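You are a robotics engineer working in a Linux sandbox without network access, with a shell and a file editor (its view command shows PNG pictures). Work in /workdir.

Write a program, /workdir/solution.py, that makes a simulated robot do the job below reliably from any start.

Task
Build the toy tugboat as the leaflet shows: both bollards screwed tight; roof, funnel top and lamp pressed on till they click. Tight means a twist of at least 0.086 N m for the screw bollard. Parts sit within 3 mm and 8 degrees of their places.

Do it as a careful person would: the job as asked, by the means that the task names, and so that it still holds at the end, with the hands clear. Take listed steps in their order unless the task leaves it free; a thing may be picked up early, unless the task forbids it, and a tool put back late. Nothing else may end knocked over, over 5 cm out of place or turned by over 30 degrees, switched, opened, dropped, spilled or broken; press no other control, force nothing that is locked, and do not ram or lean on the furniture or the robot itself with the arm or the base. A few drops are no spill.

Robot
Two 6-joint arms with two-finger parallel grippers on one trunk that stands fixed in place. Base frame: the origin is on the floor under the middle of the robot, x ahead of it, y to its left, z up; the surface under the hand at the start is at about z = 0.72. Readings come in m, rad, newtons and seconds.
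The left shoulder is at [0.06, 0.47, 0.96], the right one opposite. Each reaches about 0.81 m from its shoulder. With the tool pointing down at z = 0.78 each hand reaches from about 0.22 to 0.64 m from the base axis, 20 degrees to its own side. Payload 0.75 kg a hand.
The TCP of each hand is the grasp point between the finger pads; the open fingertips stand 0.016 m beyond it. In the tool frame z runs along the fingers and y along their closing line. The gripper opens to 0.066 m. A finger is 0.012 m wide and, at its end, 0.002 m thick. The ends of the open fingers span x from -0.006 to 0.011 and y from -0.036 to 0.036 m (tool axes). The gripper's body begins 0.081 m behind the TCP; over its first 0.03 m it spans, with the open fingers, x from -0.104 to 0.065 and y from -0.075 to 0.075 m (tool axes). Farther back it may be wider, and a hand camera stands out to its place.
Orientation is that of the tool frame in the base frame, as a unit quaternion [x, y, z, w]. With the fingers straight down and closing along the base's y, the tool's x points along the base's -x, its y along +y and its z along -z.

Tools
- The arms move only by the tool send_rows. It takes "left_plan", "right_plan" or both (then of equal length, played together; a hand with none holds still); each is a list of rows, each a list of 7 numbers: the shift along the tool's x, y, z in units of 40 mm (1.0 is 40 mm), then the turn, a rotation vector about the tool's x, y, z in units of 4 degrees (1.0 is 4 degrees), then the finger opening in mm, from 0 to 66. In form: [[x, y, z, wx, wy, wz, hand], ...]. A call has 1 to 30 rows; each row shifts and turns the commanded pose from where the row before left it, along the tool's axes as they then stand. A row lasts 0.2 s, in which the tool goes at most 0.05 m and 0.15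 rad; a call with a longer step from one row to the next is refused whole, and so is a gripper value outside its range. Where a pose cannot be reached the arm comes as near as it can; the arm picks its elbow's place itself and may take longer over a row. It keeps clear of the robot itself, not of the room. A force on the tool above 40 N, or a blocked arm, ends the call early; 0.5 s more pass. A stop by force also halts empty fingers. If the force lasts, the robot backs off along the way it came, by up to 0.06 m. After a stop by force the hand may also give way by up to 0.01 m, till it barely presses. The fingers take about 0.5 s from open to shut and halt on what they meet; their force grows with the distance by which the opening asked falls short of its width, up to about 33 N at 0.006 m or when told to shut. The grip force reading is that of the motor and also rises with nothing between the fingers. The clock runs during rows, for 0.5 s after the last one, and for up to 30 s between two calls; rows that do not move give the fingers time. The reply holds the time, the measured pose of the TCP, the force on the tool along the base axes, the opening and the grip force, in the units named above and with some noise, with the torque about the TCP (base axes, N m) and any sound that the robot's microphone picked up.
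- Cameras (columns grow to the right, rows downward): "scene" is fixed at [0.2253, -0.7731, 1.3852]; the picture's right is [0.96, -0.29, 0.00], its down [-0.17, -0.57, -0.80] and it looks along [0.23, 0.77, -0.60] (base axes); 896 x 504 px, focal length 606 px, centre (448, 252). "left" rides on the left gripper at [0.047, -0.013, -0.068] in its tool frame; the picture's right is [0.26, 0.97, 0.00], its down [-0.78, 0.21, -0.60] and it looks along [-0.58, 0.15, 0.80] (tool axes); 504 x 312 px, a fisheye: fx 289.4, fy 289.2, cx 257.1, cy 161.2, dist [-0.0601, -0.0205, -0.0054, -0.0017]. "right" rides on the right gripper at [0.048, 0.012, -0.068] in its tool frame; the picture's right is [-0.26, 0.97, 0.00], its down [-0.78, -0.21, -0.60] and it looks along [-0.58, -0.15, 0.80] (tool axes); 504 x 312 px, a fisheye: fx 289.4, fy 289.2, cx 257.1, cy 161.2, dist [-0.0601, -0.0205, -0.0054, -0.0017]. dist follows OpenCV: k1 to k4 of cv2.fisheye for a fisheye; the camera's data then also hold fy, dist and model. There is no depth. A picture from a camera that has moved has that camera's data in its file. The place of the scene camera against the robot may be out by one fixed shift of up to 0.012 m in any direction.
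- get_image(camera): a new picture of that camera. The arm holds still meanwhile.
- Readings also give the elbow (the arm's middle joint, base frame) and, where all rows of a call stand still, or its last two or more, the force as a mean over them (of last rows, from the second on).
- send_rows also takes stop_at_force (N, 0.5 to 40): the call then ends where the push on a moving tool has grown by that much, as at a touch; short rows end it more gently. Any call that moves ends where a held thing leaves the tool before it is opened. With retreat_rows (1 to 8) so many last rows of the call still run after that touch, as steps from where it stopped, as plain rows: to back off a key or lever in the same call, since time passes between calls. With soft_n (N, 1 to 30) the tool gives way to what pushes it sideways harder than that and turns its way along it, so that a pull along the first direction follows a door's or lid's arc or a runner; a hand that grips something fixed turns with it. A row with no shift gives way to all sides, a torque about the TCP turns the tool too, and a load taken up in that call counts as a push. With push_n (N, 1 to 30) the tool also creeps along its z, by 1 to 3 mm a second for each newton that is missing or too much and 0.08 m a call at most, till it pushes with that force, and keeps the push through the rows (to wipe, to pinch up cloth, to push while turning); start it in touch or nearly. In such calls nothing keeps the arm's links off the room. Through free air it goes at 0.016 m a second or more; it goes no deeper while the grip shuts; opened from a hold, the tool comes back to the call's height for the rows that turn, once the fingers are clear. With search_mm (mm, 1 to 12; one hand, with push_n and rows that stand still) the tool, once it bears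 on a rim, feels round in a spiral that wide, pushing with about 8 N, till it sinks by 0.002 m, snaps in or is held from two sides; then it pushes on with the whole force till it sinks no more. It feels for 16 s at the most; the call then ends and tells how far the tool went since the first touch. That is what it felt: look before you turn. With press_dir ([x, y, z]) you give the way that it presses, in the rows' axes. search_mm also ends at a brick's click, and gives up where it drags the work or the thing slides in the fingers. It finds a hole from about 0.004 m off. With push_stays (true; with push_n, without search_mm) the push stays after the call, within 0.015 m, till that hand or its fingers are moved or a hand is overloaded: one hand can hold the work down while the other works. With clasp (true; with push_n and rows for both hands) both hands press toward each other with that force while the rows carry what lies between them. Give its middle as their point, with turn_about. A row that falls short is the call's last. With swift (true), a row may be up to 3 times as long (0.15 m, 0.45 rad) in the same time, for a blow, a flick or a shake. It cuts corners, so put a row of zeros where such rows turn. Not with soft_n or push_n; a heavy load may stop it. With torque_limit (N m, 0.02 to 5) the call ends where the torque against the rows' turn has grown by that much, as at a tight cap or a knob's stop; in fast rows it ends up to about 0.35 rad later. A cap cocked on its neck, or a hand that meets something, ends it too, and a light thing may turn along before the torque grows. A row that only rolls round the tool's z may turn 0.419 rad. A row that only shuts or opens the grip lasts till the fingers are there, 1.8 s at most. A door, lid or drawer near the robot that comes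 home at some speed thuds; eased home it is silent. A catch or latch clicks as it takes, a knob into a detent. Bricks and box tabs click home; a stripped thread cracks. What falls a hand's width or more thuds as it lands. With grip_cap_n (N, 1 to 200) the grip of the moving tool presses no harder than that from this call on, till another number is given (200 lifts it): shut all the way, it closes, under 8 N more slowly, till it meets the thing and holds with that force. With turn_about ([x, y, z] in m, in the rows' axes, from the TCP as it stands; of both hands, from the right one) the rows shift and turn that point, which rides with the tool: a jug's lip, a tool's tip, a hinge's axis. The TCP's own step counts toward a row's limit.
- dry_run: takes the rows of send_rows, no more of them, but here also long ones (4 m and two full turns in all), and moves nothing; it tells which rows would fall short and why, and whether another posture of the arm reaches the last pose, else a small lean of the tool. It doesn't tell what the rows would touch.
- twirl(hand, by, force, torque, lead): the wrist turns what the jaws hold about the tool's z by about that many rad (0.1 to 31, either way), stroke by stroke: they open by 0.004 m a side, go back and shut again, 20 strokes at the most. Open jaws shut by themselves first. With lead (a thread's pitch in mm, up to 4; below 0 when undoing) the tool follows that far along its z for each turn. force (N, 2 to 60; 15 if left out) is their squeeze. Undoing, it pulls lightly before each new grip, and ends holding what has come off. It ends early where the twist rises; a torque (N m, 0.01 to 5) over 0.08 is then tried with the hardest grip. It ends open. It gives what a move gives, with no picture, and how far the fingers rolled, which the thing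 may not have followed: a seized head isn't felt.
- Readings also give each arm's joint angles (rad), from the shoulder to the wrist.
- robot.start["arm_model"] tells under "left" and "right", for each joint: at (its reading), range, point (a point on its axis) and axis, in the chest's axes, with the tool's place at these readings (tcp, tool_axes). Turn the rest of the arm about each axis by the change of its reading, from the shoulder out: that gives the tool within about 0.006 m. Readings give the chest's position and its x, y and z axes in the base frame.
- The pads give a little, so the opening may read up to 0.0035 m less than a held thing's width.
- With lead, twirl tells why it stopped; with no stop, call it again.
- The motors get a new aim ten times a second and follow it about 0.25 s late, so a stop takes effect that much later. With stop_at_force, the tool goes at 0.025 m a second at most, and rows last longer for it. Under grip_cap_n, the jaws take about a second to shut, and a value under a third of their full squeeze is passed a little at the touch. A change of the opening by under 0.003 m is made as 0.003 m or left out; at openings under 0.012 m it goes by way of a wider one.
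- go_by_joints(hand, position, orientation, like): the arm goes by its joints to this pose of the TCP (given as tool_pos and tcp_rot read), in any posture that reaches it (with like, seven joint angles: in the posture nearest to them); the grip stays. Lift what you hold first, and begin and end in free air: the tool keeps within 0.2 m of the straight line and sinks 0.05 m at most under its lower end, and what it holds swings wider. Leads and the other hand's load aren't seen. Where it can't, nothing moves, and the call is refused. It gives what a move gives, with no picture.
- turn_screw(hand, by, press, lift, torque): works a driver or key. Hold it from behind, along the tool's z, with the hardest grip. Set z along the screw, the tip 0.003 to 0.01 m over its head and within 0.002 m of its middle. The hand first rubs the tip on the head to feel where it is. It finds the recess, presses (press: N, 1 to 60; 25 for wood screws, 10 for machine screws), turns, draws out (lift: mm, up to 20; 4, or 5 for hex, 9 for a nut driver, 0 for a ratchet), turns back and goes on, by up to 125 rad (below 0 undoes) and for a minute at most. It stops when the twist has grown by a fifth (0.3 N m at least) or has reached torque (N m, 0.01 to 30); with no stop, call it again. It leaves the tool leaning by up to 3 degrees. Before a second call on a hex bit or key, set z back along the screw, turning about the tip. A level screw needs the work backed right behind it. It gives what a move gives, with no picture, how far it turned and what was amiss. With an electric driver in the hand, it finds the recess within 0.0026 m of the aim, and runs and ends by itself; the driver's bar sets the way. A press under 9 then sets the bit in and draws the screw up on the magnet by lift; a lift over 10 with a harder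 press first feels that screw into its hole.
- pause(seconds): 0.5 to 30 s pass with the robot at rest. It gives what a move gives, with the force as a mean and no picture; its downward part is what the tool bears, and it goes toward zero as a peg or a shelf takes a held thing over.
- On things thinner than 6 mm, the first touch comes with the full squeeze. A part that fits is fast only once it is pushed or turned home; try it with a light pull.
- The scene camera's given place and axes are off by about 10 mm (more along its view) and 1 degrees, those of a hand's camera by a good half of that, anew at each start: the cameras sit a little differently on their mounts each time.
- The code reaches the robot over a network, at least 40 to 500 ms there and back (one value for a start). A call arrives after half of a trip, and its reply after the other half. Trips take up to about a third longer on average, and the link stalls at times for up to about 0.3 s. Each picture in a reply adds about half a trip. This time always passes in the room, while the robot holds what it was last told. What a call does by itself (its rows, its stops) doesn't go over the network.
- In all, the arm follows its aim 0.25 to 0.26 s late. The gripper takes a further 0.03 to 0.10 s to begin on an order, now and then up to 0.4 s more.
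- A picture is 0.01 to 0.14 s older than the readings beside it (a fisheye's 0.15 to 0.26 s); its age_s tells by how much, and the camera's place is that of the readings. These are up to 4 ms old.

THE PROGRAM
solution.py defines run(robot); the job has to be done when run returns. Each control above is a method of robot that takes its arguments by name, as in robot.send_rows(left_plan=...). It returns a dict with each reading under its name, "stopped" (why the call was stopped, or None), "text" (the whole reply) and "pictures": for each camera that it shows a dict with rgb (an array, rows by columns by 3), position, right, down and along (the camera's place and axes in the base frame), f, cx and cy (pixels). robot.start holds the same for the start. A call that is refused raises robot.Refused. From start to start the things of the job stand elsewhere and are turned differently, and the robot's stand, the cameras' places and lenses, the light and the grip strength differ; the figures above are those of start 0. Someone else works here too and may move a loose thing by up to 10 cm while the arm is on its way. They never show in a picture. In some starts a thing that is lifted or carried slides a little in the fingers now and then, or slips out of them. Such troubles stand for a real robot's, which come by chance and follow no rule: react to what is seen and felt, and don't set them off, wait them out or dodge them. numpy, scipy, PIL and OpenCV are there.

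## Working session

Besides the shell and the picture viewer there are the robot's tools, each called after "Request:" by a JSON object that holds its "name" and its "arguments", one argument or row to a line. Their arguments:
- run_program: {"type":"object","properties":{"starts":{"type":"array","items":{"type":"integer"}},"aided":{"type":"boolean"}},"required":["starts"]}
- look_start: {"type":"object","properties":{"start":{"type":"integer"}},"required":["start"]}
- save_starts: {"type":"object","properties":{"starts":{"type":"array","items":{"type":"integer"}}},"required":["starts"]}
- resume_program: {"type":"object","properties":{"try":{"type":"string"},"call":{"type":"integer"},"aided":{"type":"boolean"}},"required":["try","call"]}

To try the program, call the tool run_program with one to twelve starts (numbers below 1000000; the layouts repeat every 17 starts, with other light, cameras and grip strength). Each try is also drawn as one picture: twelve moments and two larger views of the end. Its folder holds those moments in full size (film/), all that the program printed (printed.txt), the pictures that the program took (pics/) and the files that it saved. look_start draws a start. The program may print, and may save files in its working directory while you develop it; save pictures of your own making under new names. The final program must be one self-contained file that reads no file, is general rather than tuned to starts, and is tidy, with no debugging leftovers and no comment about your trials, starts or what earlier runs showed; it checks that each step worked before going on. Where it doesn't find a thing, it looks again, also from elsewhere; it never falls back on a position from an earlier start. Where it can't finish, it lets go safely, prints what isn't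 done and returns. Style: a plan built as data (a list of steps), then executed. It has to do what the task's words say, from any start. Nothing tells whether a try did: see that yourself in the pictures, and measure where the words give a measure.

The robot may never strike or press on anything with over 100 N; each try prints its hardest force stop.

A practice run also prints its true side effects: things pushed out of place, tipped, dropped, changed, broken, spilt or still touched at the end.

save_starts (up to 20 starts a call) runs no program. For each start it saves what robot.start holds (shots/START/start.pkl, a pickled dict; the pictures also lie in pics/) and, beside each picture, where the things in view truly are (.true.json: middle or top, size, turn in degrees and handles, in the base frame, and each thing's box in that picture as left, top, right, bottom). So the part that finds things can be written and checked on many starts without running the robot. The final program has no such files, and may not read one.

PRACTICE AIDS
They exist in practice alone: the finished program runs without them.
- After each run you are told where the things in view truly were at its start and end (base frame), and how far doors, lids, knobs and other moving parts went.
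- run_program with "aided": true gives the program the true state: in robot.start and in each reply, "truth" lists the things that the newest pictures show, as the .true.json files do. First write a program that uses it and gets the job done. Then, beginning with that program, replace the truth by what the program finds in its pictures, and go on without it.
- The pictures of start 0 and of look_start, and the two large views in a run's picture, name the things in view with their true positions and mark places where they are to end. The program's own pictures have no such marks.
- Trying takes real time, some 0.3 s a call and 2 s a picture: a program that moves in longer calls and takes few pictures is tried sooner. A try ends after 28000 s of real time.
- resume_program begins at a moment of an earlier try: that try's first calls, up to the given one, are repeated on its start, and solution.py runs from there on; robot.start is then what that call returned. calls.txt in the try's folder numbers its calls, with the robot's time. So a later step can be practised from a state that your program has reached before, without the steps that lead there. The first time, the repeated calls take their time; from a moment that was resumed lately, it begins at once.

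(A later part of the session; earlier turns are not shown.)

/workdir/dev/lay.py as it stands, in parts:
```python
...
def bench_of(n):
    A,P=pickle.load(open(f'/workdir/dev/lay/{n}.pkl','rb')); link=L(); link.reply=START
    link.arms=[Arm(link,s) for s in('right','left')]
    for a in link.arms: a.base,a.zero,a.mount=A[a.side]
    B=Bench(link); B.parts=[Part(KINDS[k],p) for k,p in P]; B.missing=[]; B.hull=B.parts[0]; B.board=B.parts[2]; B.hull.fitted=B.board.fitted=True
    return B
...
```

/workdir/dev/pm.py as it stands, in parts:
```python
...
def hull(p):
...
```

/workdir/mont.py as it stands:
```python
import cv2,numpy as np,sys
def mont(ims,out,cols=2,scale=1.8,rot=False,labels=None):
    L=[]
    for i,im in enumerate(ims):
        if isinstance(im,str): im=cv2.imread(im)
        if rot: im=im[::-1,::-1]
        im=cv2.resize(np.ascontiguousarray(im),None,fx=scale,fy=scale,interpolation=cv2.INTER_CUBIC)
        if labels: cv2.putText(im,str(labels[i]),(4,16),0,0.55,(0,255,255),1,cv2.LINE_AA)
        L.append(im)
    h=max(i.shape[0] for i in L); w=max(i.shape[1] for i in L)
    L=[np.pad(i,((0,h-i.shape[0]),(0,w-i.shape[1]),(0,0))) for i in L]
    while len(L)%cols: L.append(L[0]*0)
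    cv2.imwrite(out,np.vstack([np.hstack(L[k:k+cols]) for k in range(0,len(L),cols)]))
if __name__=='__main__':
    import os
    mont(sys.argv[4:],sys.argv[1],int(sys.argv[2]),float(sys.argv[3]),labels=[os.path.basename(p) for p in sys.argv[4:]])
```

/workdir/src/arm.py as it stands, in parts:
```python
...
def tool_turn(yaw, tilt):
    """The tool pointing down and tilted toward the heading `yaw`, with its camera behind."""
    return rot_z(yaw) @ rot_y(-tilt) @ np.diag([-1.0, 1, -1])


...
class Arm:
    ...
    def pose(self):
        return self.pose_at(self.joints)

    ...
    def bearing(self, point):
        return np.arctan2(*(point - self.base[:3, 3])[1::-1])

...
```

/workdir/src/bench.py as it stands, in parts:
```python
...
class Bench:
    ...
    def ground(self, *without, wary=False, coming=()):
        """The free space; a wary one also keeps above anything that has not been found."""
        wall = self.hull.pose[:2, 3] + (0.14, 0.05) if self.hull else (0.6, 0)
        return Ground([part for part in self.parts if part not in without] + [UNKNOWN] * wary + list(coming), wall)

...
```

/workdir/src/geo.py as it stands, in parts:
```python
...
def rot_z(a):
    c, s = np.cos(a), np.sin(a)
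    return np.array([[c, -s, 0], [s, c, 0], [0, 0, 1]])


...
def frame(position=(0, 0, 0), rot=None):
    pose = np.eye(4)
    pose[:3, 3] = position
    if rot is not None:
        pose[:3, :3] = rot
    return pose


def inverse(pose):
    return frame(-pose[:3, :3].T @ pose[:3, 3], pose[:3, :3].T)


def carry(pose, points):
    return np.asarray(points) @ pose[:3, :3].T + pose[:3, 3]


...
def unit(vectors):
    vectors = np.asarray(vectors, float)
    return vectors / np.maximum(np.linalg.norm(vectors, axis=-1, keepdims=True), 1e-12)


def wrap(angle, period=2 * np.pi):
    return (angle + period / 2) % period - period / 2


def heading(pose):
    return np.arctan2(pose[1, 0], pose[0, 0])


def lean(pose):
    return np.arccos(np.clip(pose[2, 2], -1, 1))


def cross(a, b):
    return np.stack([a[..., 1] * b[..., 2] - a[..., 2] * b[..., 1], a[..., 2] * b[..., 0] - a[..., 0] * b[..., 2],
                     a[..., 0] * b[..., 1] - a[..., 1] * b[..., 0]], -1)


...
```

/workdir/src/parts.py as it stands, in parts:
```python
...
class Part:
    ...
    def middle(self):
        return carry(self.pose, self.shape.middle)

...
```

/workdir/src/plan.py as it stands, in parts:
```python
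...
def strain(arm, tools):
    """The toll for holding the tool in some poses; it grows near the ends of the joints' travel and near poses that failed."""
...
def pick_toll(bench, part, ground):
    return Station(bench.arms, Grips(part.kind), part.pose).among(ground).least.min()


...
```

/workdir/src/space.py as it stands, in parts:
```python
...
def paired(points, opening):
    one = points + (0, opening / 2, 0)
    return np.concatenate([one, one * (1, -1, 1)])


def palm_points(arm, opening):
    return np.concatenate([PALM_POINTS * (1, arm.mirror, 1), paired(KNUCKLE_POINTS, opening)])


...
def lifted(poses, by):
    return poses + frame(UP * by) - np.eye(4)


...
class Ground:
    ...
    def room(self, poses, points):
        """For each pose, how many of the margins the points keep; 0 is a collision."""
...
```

```bash
cd /workdir; cat src/scene.py
```

```text
from space import *
# ---------------------------------------------------------------- what the cameras tell

FLAT = np.array([30 * MM, 30 * MM, 1e-6, 1e-6, 1e-6, 1.0])
SLACK = np.array([0.35 * MM] * 3 + [0.002] * 3)
ARM_SPREAD = np.array([0.01] * 3 + [0.03] * 3 + [0.001] + [0.03] * 5)
KNUCKLES = {side: Shape().box((-32, 29), sorted((side * 9, side * 45)), (-81, -39), "finger").done() for side in (-1, 1)}


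class Shot:
    """A picture with the joint angles at which it was taken."""

    def __init__(self, arm, picture):
        self.arm, self.picture, self.joints, self.opening = arm, picture, arm.joints.copy(), arm.opening
        self.slack, self.masks = np.eye(4), None
        self.slack = inverse(self.camera) @ arm.trim @ self.camera
        board = picture.board_colour()
        arm.board_colour = arm.board_colour if board is None else board
        picture.sort_hues(arm.board_colour)

    @property
    def camera(self):
        return self.arm.base @ linkage(self.joints + self.arm.zero)[2] @ self.arm.mount @ self.slack

    def hand(self, shapes=FINGERS):
        tool = self.camera @ inverse(self.arm.mount)
        return [(shape, tool @ frame((0, side * self.opening / 2, 0))) for side, shape in shapes.items()]

    def sketch(self, bodies):
        """The distance and the hue of the bodies at every third pixel."""
        cells = np.stack(np.meshgrid(*(np.arange(1, size, 3) for size in self.picture.size)), -1)
        depth, _, _, hue = render(self.camera, bodies, self.picture.rays(cells.reshape(-1, 2)))
        return depth.reshape(cells.shape[:2]), hue.reshape(cells.shape[:2])

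    def guard(self, held=False):
        """The pixels that the hand may cover; a held part is seen up to the very fingers."""
        if self.masks is None:
            masks = [np.isfinite(self.sketch(self.hand(shapes))[0]).repeat(3, 0).repeat(3, 1) for shapes in (KNUCKLES, FINGERS)]
            self.masks = [cv2.dilate(mask.astype(np.uint8), np.ones((9, 9))) > 0 for mask in (masks[0] | masks[1], masks[0])]
        return self.masks[held]

    def shows(self, point):
        seen = carry(inverse(self.camera), point)
        pixel = self.picture.project(seen)
        return seen[2] > 0 and self.picture.holds(pixel, 8) and not self.guard()[int(pixel[1]), int(pixel[0])]

    def edges(self, parts, wanted, reach, spacing=3.0, held=False):
        bodies = [(part.shape, part.pose) for part in parts] + self.hand()
        found = expected_edges(self.picture, self.camera, bodies, [parts.index(part) for part in wanted], spacing, self.guard(held))
        return [(part, match_edges(self.picture, edges, reach)) for part, edges in zip(wanted, found) if len(edges.depth)]


def in_frame(terms, pose, target):
    """Turn derivatives by a motion in the frame `pose` into those by a motion in the frame `target`."""
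    local = inverse(target) @ pose
    shift = terms[:, :3] @ local[:3, :3].T
    return np.hstack([shift, terms[:, 3:] @ local[:3, :3].T + cross(local[:3, 3], shift)])


def find_mount(arm, shots):
    """Work out how the camera sits on the hand from the outlines of the fingers."""
    shifts = (np.array(list(np.ndindex(15, 15, 19))) - (7, 7, 9)) * (2, 2, 2.5) * MM
    score, arm.mount = np.zeros(len(shifts)), arm.nominal_mount

    def outlines(shot):
        fingers = [(shape, frame((0, side * shot.opening / 2, 0))) for side, shape in FINGERS.items()]
        found = expected_edges(shot.picture, arm.mount, fingers, (0, 1), 3.0)
        return [(inverse(arm.mount) @ pose, edges.only(edges.border)) for (_, pose), edges in zip(fingers, found)]

    for shot in shots:
        grey = np.log(shot.picture.soft.max(2) + 5)
        bright = cv2.GaussianBlur(np.clip(grey, *np.percentile(grey, (20, 50))), (0, 0), 1.5)
        for _, edges in outlines(shot):
            edges = edges.only((edges.points[:, 2] > -0.025) & (np.arange(len(edges.depth)) % 2 == 0))
            for way in (-1, 1):
                points = shot.picture.rays(edges.pixels + way * 6 * edges.normals) * edges.depth[:, None]
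                cell = np.clip(shot.picture.project(points - shifts[:, None]).astype(int), 0, shot.picture.size - 1)
                score += way * bright[cell[..., 1], cell[..., 0]] @ np.sign(edges.step[:, 0])
    arm.mount = arm.nominal_mount @ frame(shifts[score.argmax()])
    prior = np.diag(np.repeat([0.01, 0.015], 3) ** -2.0)
    for reach in (12, 8, 6, 4, 3, 2, 2):
        normal, pull, fits = prior.copy(), prior @ step_of(inverse(arm.nominal_mount) @ arm.mount), []
        for shot in shots:
            for local, edges in outlines(shot):
                miss, slope, weight = edge_terms(shot.picture, local, match_edges(shot.picture, edges, reach), max(0.6, 0.35 * reach))
                slope = -in_frame(slope, local, np.eye(4))
                normal, pull = normal + slope.T @ (slope * weight[:, None]), pull + slope.T @ (weight * miss)
                fits.extend((np.abs(miss) < 0.8) & (weight > 0))
        arm.mount = arm.mount @ nudge(-np.linalg.solve(normal, pull))
    return np.mean(fits)


def calibrate(shots, parts, loose, reaches):
    """Adjust the arms, the pictures and the loose parts together till the parts' edges fit all pictures."""
    arms = list(dict.fromkeys(shot.arm for shot in shots))
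    places, size = {}, 0
    for thing, count in [(arm, 12) for arm in arms] + [(thing, 6) for thing in shots + loose]:
        places[thing], size = np.arange(size, size + count), size + count
    for reach in reaches:
        found = [(shot, part, edges) for shot in shots for part, edges in shot.edges(parts, parts, reach, 4.0 + reach / 4)]
        for scale in (max(0.8, 0.6 * reach), max(0.6, 0.3 * reach)):
            spread, pull = np.zeros(size), np.zeros(size)
            for arm in arms:
                spread[places[arm]], pull[places[arm]] = ARM_SPREAD, np.append(step_of(inverse(arm.shoulder) @ arm.base), arm.zero)
            for shot in shots:
                spread[places[shot]], pull[places[shot]] = SLACK * max(1, reach / 6), step_of(shot.slack)
            for part in loose:
                spread[places[part]] = FLAT * (0.2, 0.2, 1, 1, 1, 0.2)
            normal, pull, chains, fits = np.diag(spread ** -2), pull / spread ** 2, {}, {shot: [0] for shot in shots}
            for shot in shots:
                axes, pivots, _ = linkage(shot.joints + shot.arm.zero)
                joints = np.hstack([cross(pivots, axes), axes])
                chains[shot] = shot.camera, np.vstack([np.eye(6), joints]).T
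            for shot, part, edges in found:
                camera, chain = chains[shot]
                miss, slope, weight = edge_terms(shot.picture, inverse(camera) @ part.pose, edges, scale)
                terms = [-in_frame(slope, part.pose, shot.arm.base) @ chain, -in_frame(slope, part.pose, camera)]
                index = [places[shot.arm], places[shot]]
                if part in loose:
                    terms.append(in_frame(slope, part.pose, frame(part.pose[:3, 3])))
                    index.append(places[part])
                terms, index, weight = np.hstack(terms), np.concatenate(index), weight / max(1, reach / 3) ** 2
                normal[np.ix_(index, index)] += terms.T @ (terms * weight[:, None])
                pull[index] += terms.T @ (weight * miss)
                fits[shot].extend((np.abs(miss) < 0.8) & (weight > 0))
            step = -np.linalg.solve(normal, pull)
            for arm in arms:
                arm.base, arm.zero = arm.base @ nudge(step[places[arm][:6]]), arm.zero + step[places[arm][6:]]
            for shot in shots:
                shot.slack = shot.slack @ nudge(step[places[shot]])
            for part in loose:
                part.pose = frame(part.pose[:3, 3] + step[places[part][:3]], rot_of(step[places[part][3:]]) @ part.pose[:3, :3])
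    return np.array([np.mean(fits[shot]) for shot in shots])


def fit(shots, parts, moving, spread, reaches, about=None, held=False):
    """Move some parts as one body till their edges fit the pictures; gives the share of edges that do, and their number."""
    about = frame(moving[0].middle) if about is None else about
    first, total, fits = [part.pose for part in moving], np.zeros(6), []
    for reach in reaches:
        found = [(shot, shot.camera, part, edges) for shot in shots for part, edges in shot.edges(parts, moving, reach, 2.0, held)]
        for scale in (max(0.8, 0.6 * reach), max(0.7, 0.4 * reach), max(0.6, 0.25 * reach)):
            normal, pull, fits = np.diag(spread ** -2.0), total / spread ** 2, []
            doubt = max(1, reach / 2) * max(1, sum(len(entry[3].depth) for entry in found) / 300)
            for shot, camera, part, edges in found:
                miss, slope, weight = edge_terms(shot.picture, inverse(camera) @ part.pose, edges, scale)
                slope, weight = in_frame(slope, part.pose, shifted(about, about[:3, :3] @ total[:3])), weight / doubt
                normal, pull = normal + slope.T @ (slope * weight[:, None]), pull + slope.T @ (weight * miss)
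                fits.extend((np.abs(miss) < 0.9) & (weight > 0))
            total = total - np.linalg.solve(normal, pull)
            for part, pose in zip(moving, first):
                part.pose = about @ nudge(total) @ inverse(about) @ pose
    return np.sum(fits) / (len(fits) + 5), len(fits)


def register(shot, parts, plays, spread, reaches):
    """Move the camera of a picture, and each known part within its play, till their edges fit it.

    Gives for each part that shows the share of its edges that fit, and their number."""
    known, slack = list(plays), shot.slack
    first, middles = [part.pose for part in known], [frame(part.middle) for part in known]
    spreads = np.concatenate([spread, *plays.values()])
    total, shares = np.zeros(len(spreads)), {}
    for reach in reaches:
        found, shares = shot.edges(parts, known, reach, 2.0), {}
        for scale in (max(0.8, 0.6 * reach), max(0.7, 0.4 * reach), max(0.6, 0.25 * reach)):
            firm = spreads ** -2.0 * np.where(np.arange(len(spreads)) < 6, 1, max(1, reach / 3) ** 2)
            normal, pull, camera = np.diag(firm), total * firm, shot.camera
            for part, edges in found:
                miss, slope, weight = edge_terms(shot.picture, inverse(camera) @ part.pose, edges, scale)
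                terms = np.hstack([-in_frame(slope, part.pose, camera), in_frame(slope, part.pose, frame(part.middle))])
                index = np.append(np.arange(6), np.arange(6) + 6 * known.index(part) + 6)
                shares[part] = np.mean((np.abs(miss) < 0.9) & (weight > 0)), len(miss)
                weight = weight / max(1, reach / 2) / (1 + len(miss) / 150)
                normal[np.ix_(index, index)] += terms.T @ (terms * weight[:, None])
                pull[index] += terms.T @ (weight * miss)
            total = total - np.linalg.solve(normal, pull)
            shot.slack = slack @ nudge(total[:6])
            for part, pose, middle, step in zip(known, first, middles, total.reshape(-1, 6)[1:]):
                part.pose = middle @ nudge(step) @ inverse(middle) @ pose
    return shares


def align(shot, parts):
    """Turn the camera of a picture till the colours of known parts roughly fall where they show."""
    _, hue = shot.sketch([(part.shape, part.pose) for part in parts])
    hue = np.where(cv2.dilate((hue >= 0).astype(np.uint8), np.ones((13, 13))) > 0, np.maximum(hue, HUE_OF["teal"]), -1)
    row, column = np.nonzero((hue >= 0) & ~shot.guard()[1::3, 1::3])
    row, column = (index[::len(index) // 1200 + 1] for index in (row, column))
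    if len(row) < 200:
        return
    rays, best = shot.picture.rays(np.column_stack([column, row]) * 3 + 1), np.zeros(3)
    for step, count in ((0.03, 9), (0.01, 7)):
        turns = best + (np.array(list(np.ndindex(count, count, count))) - count // 2) * step
        pixels = shot.picture.project(rays @ Rotation.from_rotvec(turns).as_matrix())
        cell = np.clip(pixels.astype(int), 0, shot.picture.size - 1)
        odds = shot.picture.odds[cell[..., 1] // 2, cell[..., 0] // 2, hue[row, column]]
        seen = shot.picture.holds(pixels) & ~shot.guard()[cell[..., 1], cell[..., 0]]
        best = turns[((odds * seen).sum(1) / (seen.sum(1) + 30) - 300 * (turns ** 2).sum(1)).argmax()]
    shot.slack = shot.slack @ frame(rot=rot_of(best))


class Layers:
    """What the pictures show at a few heights over a patch of the table, leaving out the parts that are known."""

    LEVELS = np.array([4, 11, 19, 32]) * MM
    patterns = {}

    def __init__(self, shots, parts, low, high, cell, floor=TABLE_TOP):
        self.low, self.cell = np.array(low), cell
        cells = tuple(((np.array(high) - low) / cell).astype(int))
        self.floor = height_map(parts, self.low, cells, cell, floor)
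        flat = self.low + np.stack(np.meshgrid(*map(np.arange, cells), indexing="ij"), -1) * cell
        points = np.concatenate([np.dstack([flat, self.floor + level]).reshape(-1, 3) for level in self.LEVELS]).astype(np.float32)
        total, weight = np.zeros((len(points), len(HUES)), np.float32), np.zeros((len(points), 1), np.float32)
        for shot in shots:
            seen = carry(inverse(shot.camera).astype(np.float32), points)
            reach = np.linalg.norm(seen, axis=1)
            index = np.flatnonzero((seen[:, 2] > 0.55 * reach) & (reach < 0.55))
            pixels = shot.picture.project(seen[index])
            inside = shot.picture.holds(pixels)
            index, pixels = index[inside], pixels[inside]
            column, row = (pixels + 0.5).astype(int).T
            depth, hue = shot.sketch([(part.shape, part.pose) for part in parts])
            known = cv2.dilate((hue[..., None] == np.arange(len(HUES))).astype(np.uint8), np.ones((3, 3)))
            known[..., HUE_OF["teal"]] = 0
            known[..., HUE_OF["steel"]] = known[..., HUE_OF["white"]] = known[..., HUE_OF["steel"]] | known[..., HUE_OF["white"]]
            share = ((depth[row // 3, column // 3] > reach[index]) & ~shot.guard()[row, column]) * (0.2 / reach[index]) ** 3
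            total[index] += shot.picture.hues(pixels) * (1 - known[row // 3, column // 3]) * (share[:, None] / 255).astype(np.float32)
            weight[index, 0] += share
        self.odds = ((total @ ALIKE + 0.02 * 0.3) / (weight + 0.02)).reshape(len(self.LEVELS), *cells, -1)

    def pattern(self, kind, rest):
        """How a part shows in the layers when it is seen from all round: a zero-mean mask for each level and hue."""
        key = kind, rest, self.cell
        if key not in self.patterns:
            corners = carry(kind.rests[rest], kind.shape.vertices)
            middle = (corners.min(0) + corners.max(0)) / 2 * (1, 1, 0)
            pose, half = shifted(kind.rests[rest], -middle), int((np.hypot(*(corners - middle).T[:2]).max() + 0.01) / self.cell)
            flat = (np.array(list(np.ndindex(2 * half + 1, 2 * half + 1))) - half) * self.cell
            masks = {}
            for k, height in enumerate(self.LEVELS[self.LEVELS < max(corners[:, 2].max() + MM, 0.005)]):
                points, shares = np.column_stack([flat, np.full(len(flat), height)]), np.zeros((len(flat), len(HUES)))
                for eye in [0.25 * UP] + [rot_z(turn * np.pi / 4) @ (0.13, 0, 0.22) for turn in range(8)]:
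                    hue = render(frame(eye), [(kind.shape, pose)], unit(points - eye))[3]
                    shares += (hue[:, None] == np.arange(len(HUES))) / 9
                for hue in np.flatnonzero(shares.max(0) > 0.3):
                    mask = shares[:, hue].reshape(2 * half + 1, -1).astype(np.float32)
                    near = cv2.dilate((shares.sum(1) > 0.4).reshape(mask.shape).astype(np.uint8),
                                      cv2.getStructuringElement(cv2.MORPH_ELLIPSE, (2 * int(0.008 / self.cell) + 1,) * 2)) > 0
                    masks[k, hue] = (mask - mask[near].mean()) * near
            scale = sum((mask ** 2).sum() for mask in masks.values())
            self.patterns[key] = pose, {which: mask / scale for which, mask in masks.items()}, half
        return self.patterns[key]

    def guesses(self, kind, rest, count):
        """The likeliest poses of a part that lies in a given way, with their scores."""
        pose, masks, half = self.pattern(kind, rest)
        on_end = abs(kind.rests[rest][2, 2]) > 0.9
        period = 360 // kind.repeats if on_end else 360
        yaws = np.arange(0, period, 15 if half * self.cell < 0.05 else 7.5 if half * self.cell < 0.1 else 5)
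        best, which = np.full(self.floor.shape, -1, np.float32), np.zeros(self.floor.shape)
        for yaw in yaws:
            spin = cv2.getRotationMatrix2D((half, half), yaw, 1)
            score = sum(cv2.filter2D(self.odds[level, ..., hue], -1, cv2.warpAffine(mask, spin, mask.shape))
                        for (level, hue), mask in masks.items())
            which[score > best], best = yaw, np.maximum(best, score)
        best *= np.where(self.floor > TABLE_TOP + MM, 1, 0.7)
        found = []
        for _ in range(count):
            cell = np.unravel_index(best.argmax(), best.shape)
            around = tuple(slice(max(k - half // 2, 0), k + half // 2 + 1) for k in cell)
            place = (*(self.low + np.array(cell) * self.cell), np.percentile(self.floor[around], 60))
            found.append((float(best[cell]), frame(place, rot_z(np.radians(which[cell]))) @ pose))
            best[around] = -1
        return found


def nearest(shots, point, count):
    return sorted((shot for shot in shots if shot.shows(point)), key=lambda shot: np.linalg.norm(shot.camera[:3, 3] - point))[:count]


def around(parts, part):
    """The parts that may hide or back a part, and the part itself."""
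    return [other for other in parts if other is not part and
            np.linalg.norm(other.middle - part.middle) < other.shape.radius + part.shape.radius + 0.08] + [part]


def agreement(shots, parts, part):
    """How well the pictures show the part's colours where it should show."""
    odds, bodies = [], [(other.shape, other.pose) for other in parts]
    for shot in shots:
        corners = shot.picture.project(carry(inverse(shot.camera) @ part.pose, part.shape.vertices))
        low, high = np.maximum(corners.min(0), 0), np.minimum(corners.max(0), shot.picture.size - 1)
        pixels = low + np.array(list(np.ndindex(22, 22))) / 21 * np.maximum(high - low, 0)
        pixels = pixels[shot.picture.holds(pixels)]
        _, owner, _, hue = render(shot.camera, bodies + shot.hand(), shot.picture.rays(pixels))
        mine = (owner == parts.index(part)) & (hue >= 0)
        shown = shot.picture.hues(pixels[mine]) @ ALIKE / 255
        odds.extend(shown[np.arange(mine.sum()), hue[mine]])
    return np.sum(odds) / (len(odds) + 10)


def merit(shots, parts, part, spread, reaches=(8, 5, 3, 2)):
    """Fit a part to the pictures; gives how well it then suits them, and how many of its edge points should show."""
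    company = around(parts, part)
    share, count = fit(shots, company, [part], spread, reaches)
    return share + 0.5 * agreement(shots, company, part), count
```

```bash
cd /workdir; grep -h "heard" runs/025*/log.txt | head -20; ls runs | tail -20; cat dev/rec.py; cat m.sh; ls dev
```

```text
 241   press 18 2.34 0.49 [6.0 4.2 14.5] {'heard': 'snap'}
 370   press 33 3.02 3.28 [0.1 0.8 22.2] {'heard': 'snap'}
 268   press 13 2.63 0.83 [0.7 0.6 12.1] {'heard': 'snap'}
 245   press 28 1.76 2.85 [4.2 -3.0 19.2] {'heard': 'snap'}
 232   press 18 1.23 1.36 [0.1 0.1 15.1] {'heard': 'snap'}
 642   press 23 1.42 2.38 [0.3 1.2 16.1] {'heard': 'snap'}
 240   press 23 1.19 1.38 [4.4 -4.0 18.3] {'heard': 'snap'}
 366   press 23 2.51 1.93 [5.9 7.2 19.6] {'heard': 'snap'}
 228   press 13 2.17 0.75 [1.0 -1.6 10.4] {'heard': 'snap'}
 644   press 28 2.05 1.36 [3.8 2.6 18.6] {'heard': 'snap'}
023_start2
023_start3
023_start4
023_start5
023_start6
023_start7
024_start13
024_start14
024_start16
024_start3
024_start8
024_start9
025_start0
025_start12
025_start13
025_start16
025_start2
025_start3
025_start6
025_start9
import pickle,numpy as np,os,time
class TimeUp(BaseException): pass
class Rec:
    """records calls; rgb is left to the run's pics folder"""
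    def __init__(s,robot):
        s.robot=robot; s.start=robot.start; s.Refused=robot.Refused; s.n=0; s.limit=1e18; s.f=open('rec.pkl','wb'); s._put('start',{},robot.start)
    def _put(s,name,kw,r):
        r=dict(r)
        if 'pictures' in r: r['pictures']={c:{k:v for k,v in p.items() if k!='rgb'} for c,p in r['pictures'].items()}
        pickle.dump((s.n,name,kw,r),s.f); s.f.flush()
    def note(s,*a): pickle.dump((s.n,'note',a,{}),s.f); s.f.flush()
    def __getattr__(s,name):
        def f(**kw):
            if time.time()>s.limit or os.path.exists('/workdir/STOP'): raise TimeUp()
            s.n+=1; r=getattr(s.robot,name)(**kw); s._put(name,kw,r); return r
        return f
def records(run):
    out=[]
    with open(f'/workdir/runs/{run}/rec.pkl','rb') as f:
        while True:
            try: out.append(pickle.load(f))
            except Exception: return out
#!/bin/bash
# m.sh RUN cols scale n...
r=$(ls -d /workdir/runs/$1* | head -1); c=$2; s=$3; shift 3; f=""; for n in "$@"; do f="$f $r/o$(printf %04d $n).jpg"; done
python3 /workdir/mont.py /workdir/v/a.png $c $s $f
M16.pkl
__pycache__
aims.py
ba.py
ba2.py
calls.py
cams0.pkl
colours.pkl
data.py
draw.py
ex.py
fake.py
finger.pkl
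geo.py
harness.py
kin.py
lay
lay.py
load.py
params.json
pm.py
rec.py
replay.py
state.pkl
t1.py
t10.py
t11.py
t12.py
t13.py
t14.py
t15.py
t16.py
t17.py
t18.py
t19.py
t2.py
t20.py
t21.py
t22.py
t23.py
t24.py
t25.py
t26.py
t27.py
t28.py
t29.py
t3.py
t30.py
t31.py
t32.py
t33.py
t34.py
t35.py
t36.py
t37.py
t38.py
t39.py
t4.py
t40.py
t41.py
t42.py
t43.py
t44.py
t45.py
t46.py
t5.py
t6.py
t7.py
t8.py
t9.py
tape.py
vis.py
zoom.py
```

```bash
cd /workdir; grep -v "steer\|in hand\|  look\|opened" runs/025_start6/log.txt | head -70
```

```text
  56   found roof 1.40 [484.0 -210.2 739.1] 0.00
  56   found ballast weight 1.39 [436.4 399.3 737.6] 0.00
  56   found red funnel ring 1.36 [416.8 -161.6 734.8] 0.00
  56   found bollard 1.35 [423.6 308.4 738.0] 0.00
  56   found ballast weight 1.34 [491.5 350.5 737.6] 0.00
  56   found red funnel ring 1.34 [601.4 48.6 734.8] 0.00
  56   found pennant 1.32 [308.6 -74.3 736.8] 0.00
  56   found white funnel ring 1.32 [421.2 -245.4 734.8] 0.00
  56   found lamp 1.32 [381.2 -227.6 735.3] 90.00
  56   found cabin 1.30 [602.7 -178.0 771.4] 0.00
  56   found bollard 1.29 [608.5 420.3 738.0] 0.00
  56   found wheelhouse 1.27 [315.4 -208.8 745.7] 0.00
  56   found paddle wheel 1.25 [547.6 336.9 751.1] 0.00
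  56   found mast 1.23 [324.3 -142.9 761.3] 0.00
  56   found barrel 1.22 [377.7 267.1 741.7] 0.00
  56   found barrel 1.15 [294.5 306.8 741.7] 0.00
  56   found funnel top 1.14 [601.5 -6.3 736.3] 0.00
  56   found life ring 1.02 [341.5 334.0 733.7] 0.00
  56   found life ring 0.92 [327.2 394.4 733.7] 0.00
  56 time survey 92 real 107 cpu 18
  56 == saved survey
  56 red funnel ring drag left 40.00 [3.6 33.0 15.9] [-0.1 125.4 -0.8]
  63   dragged -7.93 [0.1 -0.0 -7.1] [4.1 -1.8 -2.1]
  71   seek [602.3 172.6 743.0] [red funnel ring] o0071 o0071 o0071
  71   found red funnel ring 1.24 [599.3 133.6 742.9] 90.00
  71 red funnel ring drag left 15.00 [3.6 0.0 15.9] [-16.9 93.5 -0.1]
  78   dragged -4.74 [0.7 -1.2 -4.6] [4.2 -1.3 -2.0]
  86   seek [584.4 226.0 743.0] [red funnel ring] o0086 o0086 o0086
  86   found red funnel ring 1.33 [607.9 153.9 734.8] 0.00
  86 funnel top drag right 40.00 [3.6 0.0 15.9] [-22.8 -60.8 -0.1]
  94   dragged -7.92 [1.6 -2.1 -7.8] [5.1 2.1 -2.2]
 102   seek [581.0 -69.5 743.0] [funnel top] o0102 o0102 o0102
 102   found funnel top 1.22 [589.7 -31.2 743.9] 90.00
 102 funnel top drag right 30.00 [3.6 0.0 15.9] [-22.3 -61.0 -0.0]
 108   dragged -2.00 [0.6 1.1 -2.0] [4.0 3.1 -1.4]
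 116   seek [568.3 -90.8 743.0] [funnel top] o0116 o0116 o0116
 116   found funnel top 1.19 [591.1 -31.1 743.9] 90.00
 116 funnel top drag right 30.00 [3.6 0.0 15.9] [-32.5 -56.3 0.0]
 125   dragged -1.68 [-1.2 1.5 -1.7] [4.2 3.3 -1.2]
 133   seek [558.0 -86.0 743.0] [funnel top] o0133 o0133 o0133
 133   found funnel top 1.20 [597.3 -34.4 743.9] 90.00
 133 time clearing the way 274 real 318 cpu 42
 133 == saved clearing the way
 133 STEP deck
 133 deck left tilt 5.00 toll 0.34 
 141   gripped 46.10 46.20 0.39 -0.15
 156   put True 0.58 1.03
 160   sits? [134.4 134.5 130.6] 1.05 0.34 0.20 o0160
 160 time deck 321 real 382 cpu 44
 160 == saved deck
 160 STEP cabin
 160 cabin right tilt -15.00 toll 8.19 relay
 170   gripped 55.00 55.70 0.93 0.38
 182 cabin left tilt -10.00 toll 0.72 
 191   gripped 55.00 55.70 1.00 -2.45
 203   put True 1.05 1.60
 207   sits? [127.5 127.7 126.9] 1.84 0.94 0.08 o0207
 209   sits? [129.9 130.0 129.4] 1.63 0.53 0.26 o0209
 209 time cabin 419 real 513 cpu 50
 209 == saved cabin
 209 STEP lower red funnel ring
 209 red funnel ring right tilt 45.00 toll 2.81 
 218   gripped 28.60 29.60 0.69 -0.69
 242   put True 1.84 0.81
 246   sits? [118.8 120.8 58.7] 1.65 0.27 0.64 o0246
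 246 time lower red funnel ring 493 real 649 cpu 53
 246 == saved lower red funnel ring
 246 STEP white funnel ring
 246 white funnel ring right tilt 45.00 toll 2.96 
 252   gripped 28.40 29.60 0.81 0.31
```

```bash
cd /workdir; awk '$1>=56 && $1<=96' runs/025_start6/log.txt | grep -v found | cut -c1-200; for s in 12 13 16; do echo == $s; grep -n "drag" runs/025_start$s/log.txt | head; done; cat dev/lay.py; cat dev/t24.py
```

```text
  56 time survey 92 real 107 cpu 18
  56 == saved survey
  56 red funnel ring drag left 40.00 [3.6 33.0 15.9] [-0.1 125.4 -0.8]
  58   look 0.89 trim [0.0 -0.0 -0.3 -0.0 -0.1 0.0] part 1.35/120 [0.1 0.1 -0.0 -0.0 0.0 -0.2] o0058
  60     steer 5.00 0.00 [-0.9 -0.1 3.1] 0.86 owed 0.00 F [-4.0 3.0 1.5]
  61     steer 5.00 0.00 [0.5 -0.8 -0.5] 0.95 owed 1.36 F [-1.5 0.4 1.6]
  62     steer 3.64 0.00 [1.0 -1.6 -1.2] 1.85 owed 4.34 F [-2.8 2.5 3.9]
  63   dragged -7.93 [0.1 -0.0 -7.1] [4.1 -1.8 -2.1]
  71   seek [602.3 172.6 743.0] [red funnel ring] o0071 o0071 o0071
  71 red funnel ring drag left 15.00 [3.6 0.0 15.9] [-16.9 93.5 -0.1]
  73   look 0.93 trim [-0.4 0.4 0.0 0.3 0.2 0.1] part 1.07/148 [0.0 0.3 -0.3 -0.1 -0.0 -0.0] o0073
  75     steer 5.00 0.00 [-2.4 0.2 0.8] 2.42 owed 0.00 F [-3.0 1.7 1.8]
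  76     steer 5.00 0.00 [-0.2 -0.9 -1.4] 0.97 owed 2.82 F [-5.4 4.6 3.8]
  77     steer 2.18 0.00 [1.7 -2.2 -1.3] 2.83 owed 5.00 F [-1.1 1.1 5.7]
  78   dragged -4.74 [0.7 -1.2 -4.6] [4.2 -1.3 -2.0]
  86   seek [584.4 226.0 743.0] [red funnel ring] o0086 o0086 o0086
  86 funnel top drag right 40.00 [3.6 0.0 15.9] [-22.8 -60.8 -0.1]
  89   look 0.80 trim [0.0 0.8 -0.5 -0.1 -0.2 -0.1] part 1.21/196 [0.3 -0.2 -0.0 0.0 -0.0 0.5] o0089
  91     steer 5.00 0.00 [-1.7 0.3 4.6] 1.74 owed 0.00 F [-4.8 -4.3 0.9]
  92     steer 5.00 0.00 [-0.8 0.4 -0.9] 0.87 owed 0.00 F [-5.3 -2.6 1.8]
  93     steer 5.00 0.00 [1.3 1.1 -2.1] 1.74 owed 3.79 F [0.1 0.6 1.3]
  94   dragged -7.92 [1.6 -2.1 -7.8] [5.1 2.1 -2.2]
== 12
22:  57 funnel top drag right 60.00 [3.6 -33.0 15.9] [16.2 -93.6 -0.2]
26:  64   dragged -4.27 [-1.2 1.1 -3.9] [4.9 2.2 -2.6]
29:  72 funnel top drag right 35.00 [3.6 0.0 15.9] [-69.9 -121.4 -0.0]
33:  78   dragged -4.22 [2.1 0.9 -4.2] [4.3 1.6 -1.4]
== 13
22:  56 red funnel ring drag right 35.00 [3.6 0.0 15.9] [-0.2 -80.0 -0.2]
28:  65   dragged -8.40 [-0.3 -3.1 -8.1] [3.9 2.9 -1.7]
31:  73 red funnel ring drag right 30.00 [3.6 0.0 15.9] [-55.3 -95.6 -0.5]
35:  79   dragged -6.17 [-0.6 -1.2 -5.6] [3.4 2.3 -1.6]
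466: 502 funnel top drag left 45.00 [3.6 33.0 15.9] [26.9 152.6 0.0]
486: 532 funnel top drag left 45.00 [3.6 33.0 15.9] [37.4 103.4 -0.1]
== 16
22:  56 red funnel ring drag right 40.00 [3.6 0.0 15.9] [-0.2 -80.2 -0.0]
27:  64   dragged -0.80 [2.0 1.5 -0.8] [4.5 3.2 -1.2]
"""all 17 layouts as light pickles, for offline planning"""
from harness import *
import glob
class L: pass
START=pickle.load(open('/workdir/shots/0/start.pkl','rb')); START.pop('pictures',None)
def bench_of(n):
    A,P=pickle.load(open(f'/workdir/dev/lay/{n}.pkl','rb')); link=L(); link.reply=START
    link.arms=[Arm(link,s) for s in('right','left')]
    for a in link.arms: a.base,a.zero,a.mount=A[a.side]
    B=Bench(link); B.parts=[Part(KINDS[k],p) for k,p in P]; B.missing=[]; B.hull=B.parts[0]; B.board=B.parts[2]; B.hull.fitted=B.board.fitted=True
    return B
if __name__=='__main__':
    os.makedirs('lay',exist_ok=True)
    for f in glob.glob('/workdir/runs/01[01]_start*/cal.pkl'):
        A,S,P=pickle.load(open(f,'rb')); pickle.dump((A,P),open(f"lay/{f.split('start')[1].split('/')[0]}.pkl",'wb'))
    for f in glob.glob('/workdir/runs/024_start*/state0056.pkl'):
        st=pickle.load(open(f,'rb')); pickle.dump(({a['side']:(a['base'],a['zero'],a['mount']) for a in st['arms']},[(k,p) for k,p,_ in st['parts']]),open(f"lay/{f.split('start')[1].split('/')[0]}.pkl",'wb'))
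    for n in range(17):
        B=bench_of(n); inv=inverse(B.hull.pose)
        print(n,len(B.parts),np.round(B.hull.pose[:2,3],3).tolist(),[(p.kind.name,*np.round(carry(inv,p.middle)[:2]*1000).astype(int).tolist()) for p in B.parts[3:] if abs(carry(inv,p.middle)[0])<0.17 and carry(inv,p.middle)[1]>0])
"""dry plan of whole layouts with a hand that teleports the parts"""
from lay import *
class Tele:
    def __init__(s,B,out): s.B,s.out,s.part=B,out,None
    def drag(s,part,arm,tip,way): tool=way[0]; shift=(carry(way[-1],tip)-carry(tool,tip))*(1,1,0); s.out.append(f'DRAG turn{np.degrees(np.linalg.norm(vector_of(tool[:3,:3].T@way[-1][:3,:3]))):.0f} {part.kind.name} {arm.side[0]}{np.degrees(np.pi-lean(tool)):.0f} y{tip[1]*1000:.0f} q2={arm.joints_at(tool)[1]:.2f} {(shift[:2]*1000).round()}'); part.pose=shifted(part.pose,shift)
    def take(s,m):
        T=m.part.pose@m.tool; s.part=m.part
        s.last=f'{m.part.kind.name}:{m.arm.side[0]}{np.degrees(np.arctan2(-T[2,0],-T[2,2])):.0f}({m.toll:.0f})'+('*' if m.width!=m.part.kind.pinches[0].width else '')
        if m.toll>5 or m.relay is not None: s.out.append(s.last+'>'*(m.relay is not None))
    def set_down(s,pose): s.part.pose=pose; s.part=None
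for n in (range(17) if len(sys.argv)<2 else map(int,sys.argv[1:])):
    B=bench_of(n); out=[]; t=time.time(); J=Job.__new__(Job); J.bench=B; J.fitted={'hull':B.hull}; J.hand=Tele(B,out)
    J.clear_the_way(); out.append(f'|{time.time()-t:.0f}s|')
    for st in STEPS:
        try: p=J.fetch(st)
        except Setback as e: out.append('FAIL '+str(e)); p=B.loose(st.kind)[0]
        p.pose=J.seat(st); p.fitted=True; J.fitted[st.name]=p; J.hand.part=None
    print(n,B.hull.pose[:2,3].round(2),round(time.time()-t),'; '.join(out),flush=True)
```

```bash
cd /workdir/dev; cat > t47.py <<'EOF'
"""feasibility of skew and shallow pinches for hemmed-in parts"""
from lay import *
for n in (5,6,12,13,15,16):
    B=bench_of(n); inv=inverse(B.hull.pose)
    for p in B.parts[3:]:
        g=B.ground(p); t=pick_toll(B,p,g)
        if t<8: continue
        print(n,p.kind.name,(p.middle*1000).round(),'in hull',(carry(inv,p.middle)*1000).round(),'hull',(B.hull.pose[:2,3]*1000).round(),'toll',round(t,1))
        W=p.kind.pinches[0].width
        for skew in (0.12,0.26,0.4):
          for deep in (3.5,5.5):
            best=(np.inf,)
            for arm in B.arms:
                turns=np.array([tool_turn(arm.bearing(p.middle)+yaw,tilt)@rot_z(roll) for yaw in np.radians(range(-90,91,10)) for tilt in np.radians(range(0,71,5)) for roll in np.radians(range(-180,180,10))])
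                turns=turns[np.abs(turns[:,2,1])<skew]
                if p.kind.repeats==4:
                    a=np.arctan2(turns[:,1,1],turns[:,0,1])-heading(p.pose); turns=turns[np.abs(wrap(a,QUARTER))<0.2]
                z=p.top-deep*MM-np.abs(turns[:,2,1])*W/2
                tools=np.array([frame(np.append(p.middle[:2],zz)-T@TIP,T) for T,zz in zip(turns,z)])
                toll=(strain(arm,tools)+strain(arm,lifted(tools,0.03)))/2
                ok=np.isfinite(toll); tools,toll=tools[ok],toll[ok]
                if not len(toll): continue
                op=W+6*MM
                fr=g.room(tools,paired(FINGER_POINTS,op)); pr=g.room(tools,palm_points(arm,op))
                tot=toll+FINGER_TOLL[fr]+PALM_TOLL[pr]; k=tot.argmin()
                best=min(best,(round(tot[k],1),arm.side,round(toll[k],1),fr[k],pr[k],round(np.degrees(np.pi-lean(tools[k]))),round(np.degrees(np.arcsin(tools[k][2,1])))))
            print('   skew',skew,'deep',deep,best)
EOF
python3 t47.py
```

```text
5 ballast weight [553. -18. 738.] in hull [-109.   92.   10.] hull [ 461. -127.] toll inf
   skew 0.12 deep 3.5 (6.3, 'left', 3.3, 3, 5, 50, 0)
   skew 0.12 deep 5.5 (6.5, 'left', 3.5, 3, 5, 50, 0)
   skew 0.26 deep 3.5 (5.6, 'right', 2.6, 3, 5, 20, -10)
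   skew 0.26 deep 5.5 (6.5, 'left', 3.5, 3, 5, 50, 0)
   skew 0.4 deep 3.5 (3.3, 'left', 2.1, 5, 5, 30, -23)
   skew 0.4 deep 5.5 (6.5, 'left', 3.5, 3, 5, 50, 0)
6 red funnel ring [601.  48. 735.] in hull [23. 93.  7.] hull [509.  71.] toll inf
   skew 0.12 deep 3.5 (inf,)
   skew 0.12 deep 5.5 (inf,)
   skew 0.26 deep 3.5 (inf,)
   skew 0.26 deep 5.5 (inf,)
   skew 0.4 deep 3.5 (inf,)
   skew 0.4 deep 5.5 (inf,)
6 funnel top [602.  -7. 736.] in hull [78. 93.  8.] hull [509.  71.] toll inf
   skew 0.12 deep 3.5 (inf,)
   skew 0.12 deep 5.5 (inf,)
   skew 0.26 deep 3.5 (inf,)
   skew 0.26 deep 5.5 (inf,)
   skew 0.4 deep 3.5 (inf,)
   skew 0.4 deep 5.5 (inf,)
12 funnel top [659. -69. 736.] in hull [41. 90.  8.] hull [568. -28.] toll inf
   skew 0.12 deep 3.5 (inf,)
   skew 0.12 deep 5.5 (inf,)
   skew 0.26 deep 3.5 (inf,)
   skew 0.26 deep 5.5 (inf,)
   skew 0.4 deep 3.5 (inf,)
   skew 0.4 deep 5.5 (inf,)
13 red funnel ring [562.   6. 735.] in hull [ 18. 105.   7.] hull [457.  24.] toll inf
   skew 0.12 deep 3.5 (5.4, 'left', 3.7, 4, 5, 25, -4)
   skew 0.12 deep 5.5 (inf,)
   skew 0.26 deep 3.5 (2.2, 'left', 0.5, 4, 5, 30, -10)
   skew 0.26 deep 5.5 (35.3, 'left', 3.3, 3, 2, 25, 8)
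   skew 0.4 deep 3.5 (2.2, 'left', 0.5, 4, 5, 30, -10)
   skew 0.4 deep 5.5 (35.3, 'left', 3.3, 3, 2, 25, 8)
13 lamp [ 238. -181.  735.] in hull [ 205. -220.    7.] hull [457.  24.] toll 17.5
   skew 0.12 deep 3.5 (1.3, 'right', 0.1, 5, 5, 15, 5)
   skew 0.12 deep 5.5 (1.4, 'right', 0.2, 5, 5, 15, 5)
   skew 0.26 deep 3.5 (1.3, 'right', 0.1, 5, 5, 15, 7)
   skew 0.26 deep 5.5 (1.3, 'right', 0.1, 5, 5, 15, 7)
   skew 0.4 deep 3.5 (1.3, 'right', 0.1, 5, 5, 15, 7)
   skew 0.4 deep 5.5 (1.3, 'right', 0.1, 5, 5, 15, 7)
15 red funnel ring [544.   3. 735.] in hull [-29.  89.   7.] hull [455. -26.] toll inf
   skew 0.12 deep 3.5 (inf,)
   skew 0.12 deep 5.5 (inf,)
   skew 0.26 deep 3.5 (inf,)
   skew 0.26 deep 5.5 (inf,)
   skew 0.4 deep 3.5 (inf,)
   skew 0.4 deep 5.5 (inf,)
16 red funnel ring [611. -25. 735.] in hull [47. 99.  7.] hull [512.  22.] toll inf
   skew 0.12 deep 3.5 (inf,)
   skew 0.12 deep 5.5 (inf,)
   skew 0.26 deep 3.5 (inf,)
   skew 0.26 deep 5.5 (inf,)
   skew 0.4 deep 3.5 (inf,)
   skew 0.4 deep 5.5 (inf,)
```

```bash
cd /workdir/dev; cat > t48.py <<'EOF'
"""feasibility of cradle pushes and wall pinches for hemmed-in parts"""
from lay import *
def rate(arm,g,tools,op):
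    toll=np.maximum(strain(arm,tools),strain(arm,lifted(tools,0.03)))
    ok=np.isfinite(toll); tools,toll=tools[ok],toll[ok]
    if not len(toll): return (np.inf,)
    fr=g.room(tools,paired(FINGER_POINTS,op)); pr=g.room(tools,palm_points(arm,op))
    tot=toll+FINGER_TOLL[fr]+PALM_TOLL[pr]; k=tot.argmin()
    return (round(tot[k],1),arm.side,round(toll[k],1),fr[k],pr[k],round(np.degrees(np.pi-lean(tools[k]))),round(np.degrees(np.arcsin(tools[k][2,1]))))
for n in (5,6,12,13,15,16):
    B=bench_of(n); inv=inverse(B.hull.pose)
    for p in B.parts[3:]:
        g=B.ground(p); t=pick_toll(B,p,g)
        if t<20: continue
        print(n,p.kind.name,(p.middle*1000).round(),'in hull',(carry(inv,p.middle)*1000).round(),'hull',(B.hull.pose[:2,3]*1000).round(),'toll',round(t,1))
        R=p.kind.pinches[0].width/2
        T={arm:np.array([tool_turn(arm.bearing(p.middle)+yaw,tilt)@rot_z(roll) for yaw in np.radians(range(-90,91,10)) for tilt in np.radians(range(0,71,5)) for roll in np.radians(range(-180,180,10))]) for arm in B.arms}
        for u in ((0,1,0),(0,-1,0)):
          for op in (0,0.012,0.018,0.066):
            best=(np.inf,)
            for arm in B.arms:
                turns=T[arm]; u=np.array(u,float)
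                if 0<op<0.05:
                    c=turns[:,:,1]; nn=unit(cross(c,UP)); nn*=np.sign(nn@u)[:,None]
                    ok=(nn@u>0.93)&(np.abs(c[:,2])<0.4); turns,nn,c=turns[ok],nn[ok],c[ok]
                    at=np.append(p.middle[:2],p.top-4*MM)-nn*(np.sqrt(R*R-op*op/4)+7*MM)-UP*(np.abs(c[:,2])*op/2)[:,None]
                    tools=np.array([frame(a-t@(TIP-t[2]*(4*MM,0,0)),t) for t,a in zip(turns,at)])
                else:
                    a=np.append(p.middle[:2],p.top-4.5*MM)-u*(R+7*MM)
                    tools=np.array([frame(a-t@(TIP+(0,s*op/2,0)-t[2]*(4*MM,0,0)),t) for t in turns for s in ((-1,1) if op else (0,))])
                best=min(best,rate(arm,g,tools,op))
            print('   push',u[1],'op',op,best)
        for skew in (0.12,0.3,0.45):
            best=(np.inf,)
            for arm in B.arms:
                turns=T[arm]; turns=turns[np.abs(turns[:,2,1])<skew]
                for s in (-1,1):
                    tools=np.array([frame(np.append(p.middle[:2],p.top-4.5*MM)+s*unit(t[:,1]*(1,1,0))*(R-3*MM)-t@(TIP-t[2]*(2*MM,0,0)),t) for t in turns])
                    best=min(best,rate(arm,g,tools,0.012))
            print('   wall pinch',skew,best)
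EOF
python3 t48.py
```

```text
5 ballast weight [553. -18. 738.] in hull [-109.   92.   10.] hull [ 461. -127.] toll inf
   push 1.0 op 0 (0.5, 'right', 0.3, 5, 6, 20, 3)
   push 1.0 op 0.012 (1.8, 'right', 0.6, 5, 5, 25, -12)
   push 1.0 op 0.018 (2.5, 'right', 0.8, 4, 5, 25, -12)
   push 1.0 op 0.066 (0.4, 'right', 0.2, 5, 6, 20, 3)
   push -1.0 op 0 (0.4, 'left', 0.4, 6, 6, 30, -26)
   push -1.0 op 0.012 (1.2, 'left', 1.0, 5, 6, 35, 11)
   push -1.0 op 0.018 (2.0, 'left', 0.8, 5, 5, 40, 6)
   push -1.0 op 0.066 (0.7, 'left', 0.7, 6, 6, 35, -30)
   wall pinch 0.12 (1.5, 'right', 0.3, 5, 5, 25, 4)
   wall pinch 0.3 (1.2, 'right', 1.0, 5, 6, 25, 12)
   wall pinch 0.45 (0.7, 'right', 0.5, 5, 6, 30, 23)
6 red funnel ring [601.  48. 735.] in hull [23. 93.  7.] hull [509.  71.] toll inf
   push 1.0 op 0 (inf,)
   push 1.0 op 0.012 (inf,)
   push 1.0 op 0.018 (inf,)
   push 1.0 op 0.066 (4.5, 'left', 3.3, 5, 5, 50, -36)
   push -1.0 op 0 (1.9, 'left', 0.7, 5, 5, 35, -22)
   push -1.0 op 0.012 (inf,)
   push -1.0 op 0.018 (inf,)
   push -1.0 op 0.066 (0.8, 'left', 0.6, 5, 6, 35, -11)
   wall pinch 0.12 (9.2, 'left', 4.5, 4, 4, 30, -5)
   wall pinch 0.3 (2.6, 'left', 0.9, 4, 5, 30, -10)
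   wall pinch 0.45 (2.6, 'left', 0.9, 4, 5, 30, -10)
6 funnel top [602.  -7. 736.] in hull [78. 93.  8.] hull [509.  71.] toll inf
   push 1.0 op 0 (1.6, 'right', 1.4, 5, 6, 40, 39)
   push 1.0 op 0.012 (2.3, 'right', 1.1, 5, 5, 35, 17)
   push 1.0 op 0.018 (3.1, 'right', 1.9, 5, 5, 50, 0)
   push 1.0 op 0.066 (2.4, 'right', 2.2, 5, 6, 45, 45)
   push -1.0 op 0 (14.9, 'left', 4.2, 4, 3, 35, -11)
   push -1.0 op 0.012 (inf,)
   push -1.0 op 0.018 (inf,)
   push -1.0 op 0.066 (7.3, 'left', 2.6, 4, 4, 45, -27)
   wall pinch 0.12 (5.1, 'right', 3.9, 5, 5, 50, 0)
   wall pinch 0.3 (4.9, 'right', 3.7, 5, 5, 50, 8)
   wall pinch 0.45 (3.0, 'right', 1.8, 5, 5, 35, -26)
12 funnel top [659. -69. 736.] in hull [41. 90.  8.] hull [568. -28.] toll inf
   push 1.0 op 0 (9.4, 'right', 5.2, 5, 4, 50, 50)
   push 1.0 op 0.012 (inf,)
   push 1.0 op 0.018 (inf,)
   push 1.0 op 0.066 (4.5, 'right', 3.3, 5, 5, 55, 50)
   push -1.0 op 0 (inf,)
   push -1.0 op 0.012 (inf,)
   push -1.0 op 0.018 (inf,)
   push -1.0 op 0.066 (inf,)
   wall pinch 0.12 (inf,)
   wall pinch 0.3 (inf,)
   wall pinch 0.45 (inf,)
13 red funnel ring [562.   6. 735.] in hull [ 18. 105.   7.] hull [457.  24.] toll inf
   push 1.0 op 0 (1.2, 'right', 1.0, 5, 6, 35, 0)
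   push 1.0 op 0.012 (2.1, 'right', 0.9, 5, 5, 35, 11)
   push 1.0 op 0.018 (2.3, 'right', 1.1, 5, 5, 35, 11)
   push 1.0 op 0.066 (0.8, 'right', 0.6, 5, 6, 35, 26)
   push -1.0 op 0 (1.5, 'left', 0.3, 5, 5, 25, -16)
   push -1.0 op 0.012 (1.9, 'left', 0.7, 5, 5, 35, 22)
   push -1.0 op 0.018 (4.4, 'left', 3.2, 5, 5, 35, -11)
   push -1.0 op 0.066 (0.6, 'left', 0.4, 5, 6, 30, -19)
   wall pinch 0.12 (1.7, 'left', 0.5, 5, 5, 30, -5)
   wall pinch 0.3 (1.7, 'left', 0.5, 5, 5, 30, -10)
   wall pinch 0.45 (1.6, 'left', 0.4, 5, 5, 30, -19)
15 red funnel ring [544.   3. 735.] in hull [-29.  89.   7.] hull [455. -26.] toll inf
   push 1.0 op 0 (1.5, 'right', 0.3, 5, 5, 25, 16)
   push 1.0 op 0.012 (7.4, 'right', 3.2, 5, 4, 30, 14)
   push 1.0 op 0.018 (15.5, 'right', 3.5, 3, 3, 30, 14)
   push 1.0 op 0.066 (0.6, 'right', 0.4, 5, 6, 30, 10)
   push -1.0 op 0 (1.5, 'left', 0.3, 5, 5, 25, -16)
   push -1.0 op 0.012 (7.4, 'left', 3.2, 5, 4, 30, -14)
   push -1.0 op 0.018 (15.5, 'left', 3.5, 3, 3, 30, -14)
   push -1.0 op 0.066 (0.9, 'right', 0.7, 5, 6, 35, 11)
   wall pinch 0.12 (3.6, 'left', 0.6, 3, 5, 25, -4)
   wall pinch 0.3 (2.1, 'left', 0.4, 4, 5, 25, -8)
   wall pinch 0.45 (1.6, 'left', 0.4, 5, 5, 30, -19)
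16 red funnel ring [611. -25. 735.] in hull [47. 99.  7.] hull [512.  22.] toll inf
   push 1.0 op 0 (2.2, 'right', 1.0, 5, 5, 35, 33)
   push 1.0 op 0.012 (4.6, 'right', 3.4, 5, 5, 40, -19)
   push 1.0 op 0.018 (8.5, 'right', 3.8, 4, 4, 40, -19)
   push 1.0 op 0.066 (1.8, 'right', 1.6, 5, 6, 40, 34)
   push -1.0 op 0 (36.0, 'right', 5.8, 5, 2, 45, 38)
   push -1.0 op 0.012 (inf,)
   push -1.0 op 0.018 (inf,)
   push -1.0 op 0.066 (7.0, 'right', 5.8, 5, 5, 55, 45)
   wall pinch 0.12 (35.5, 'right', 5.3, 5, 2, 40, 0)
   wall pinch 0.3 (33.4, 'right', 3.2, 5, 2, 35, 17)
   wall pinch 0.45 (2.6, 'right', 1.4, 5, 5, 35, 22)
```

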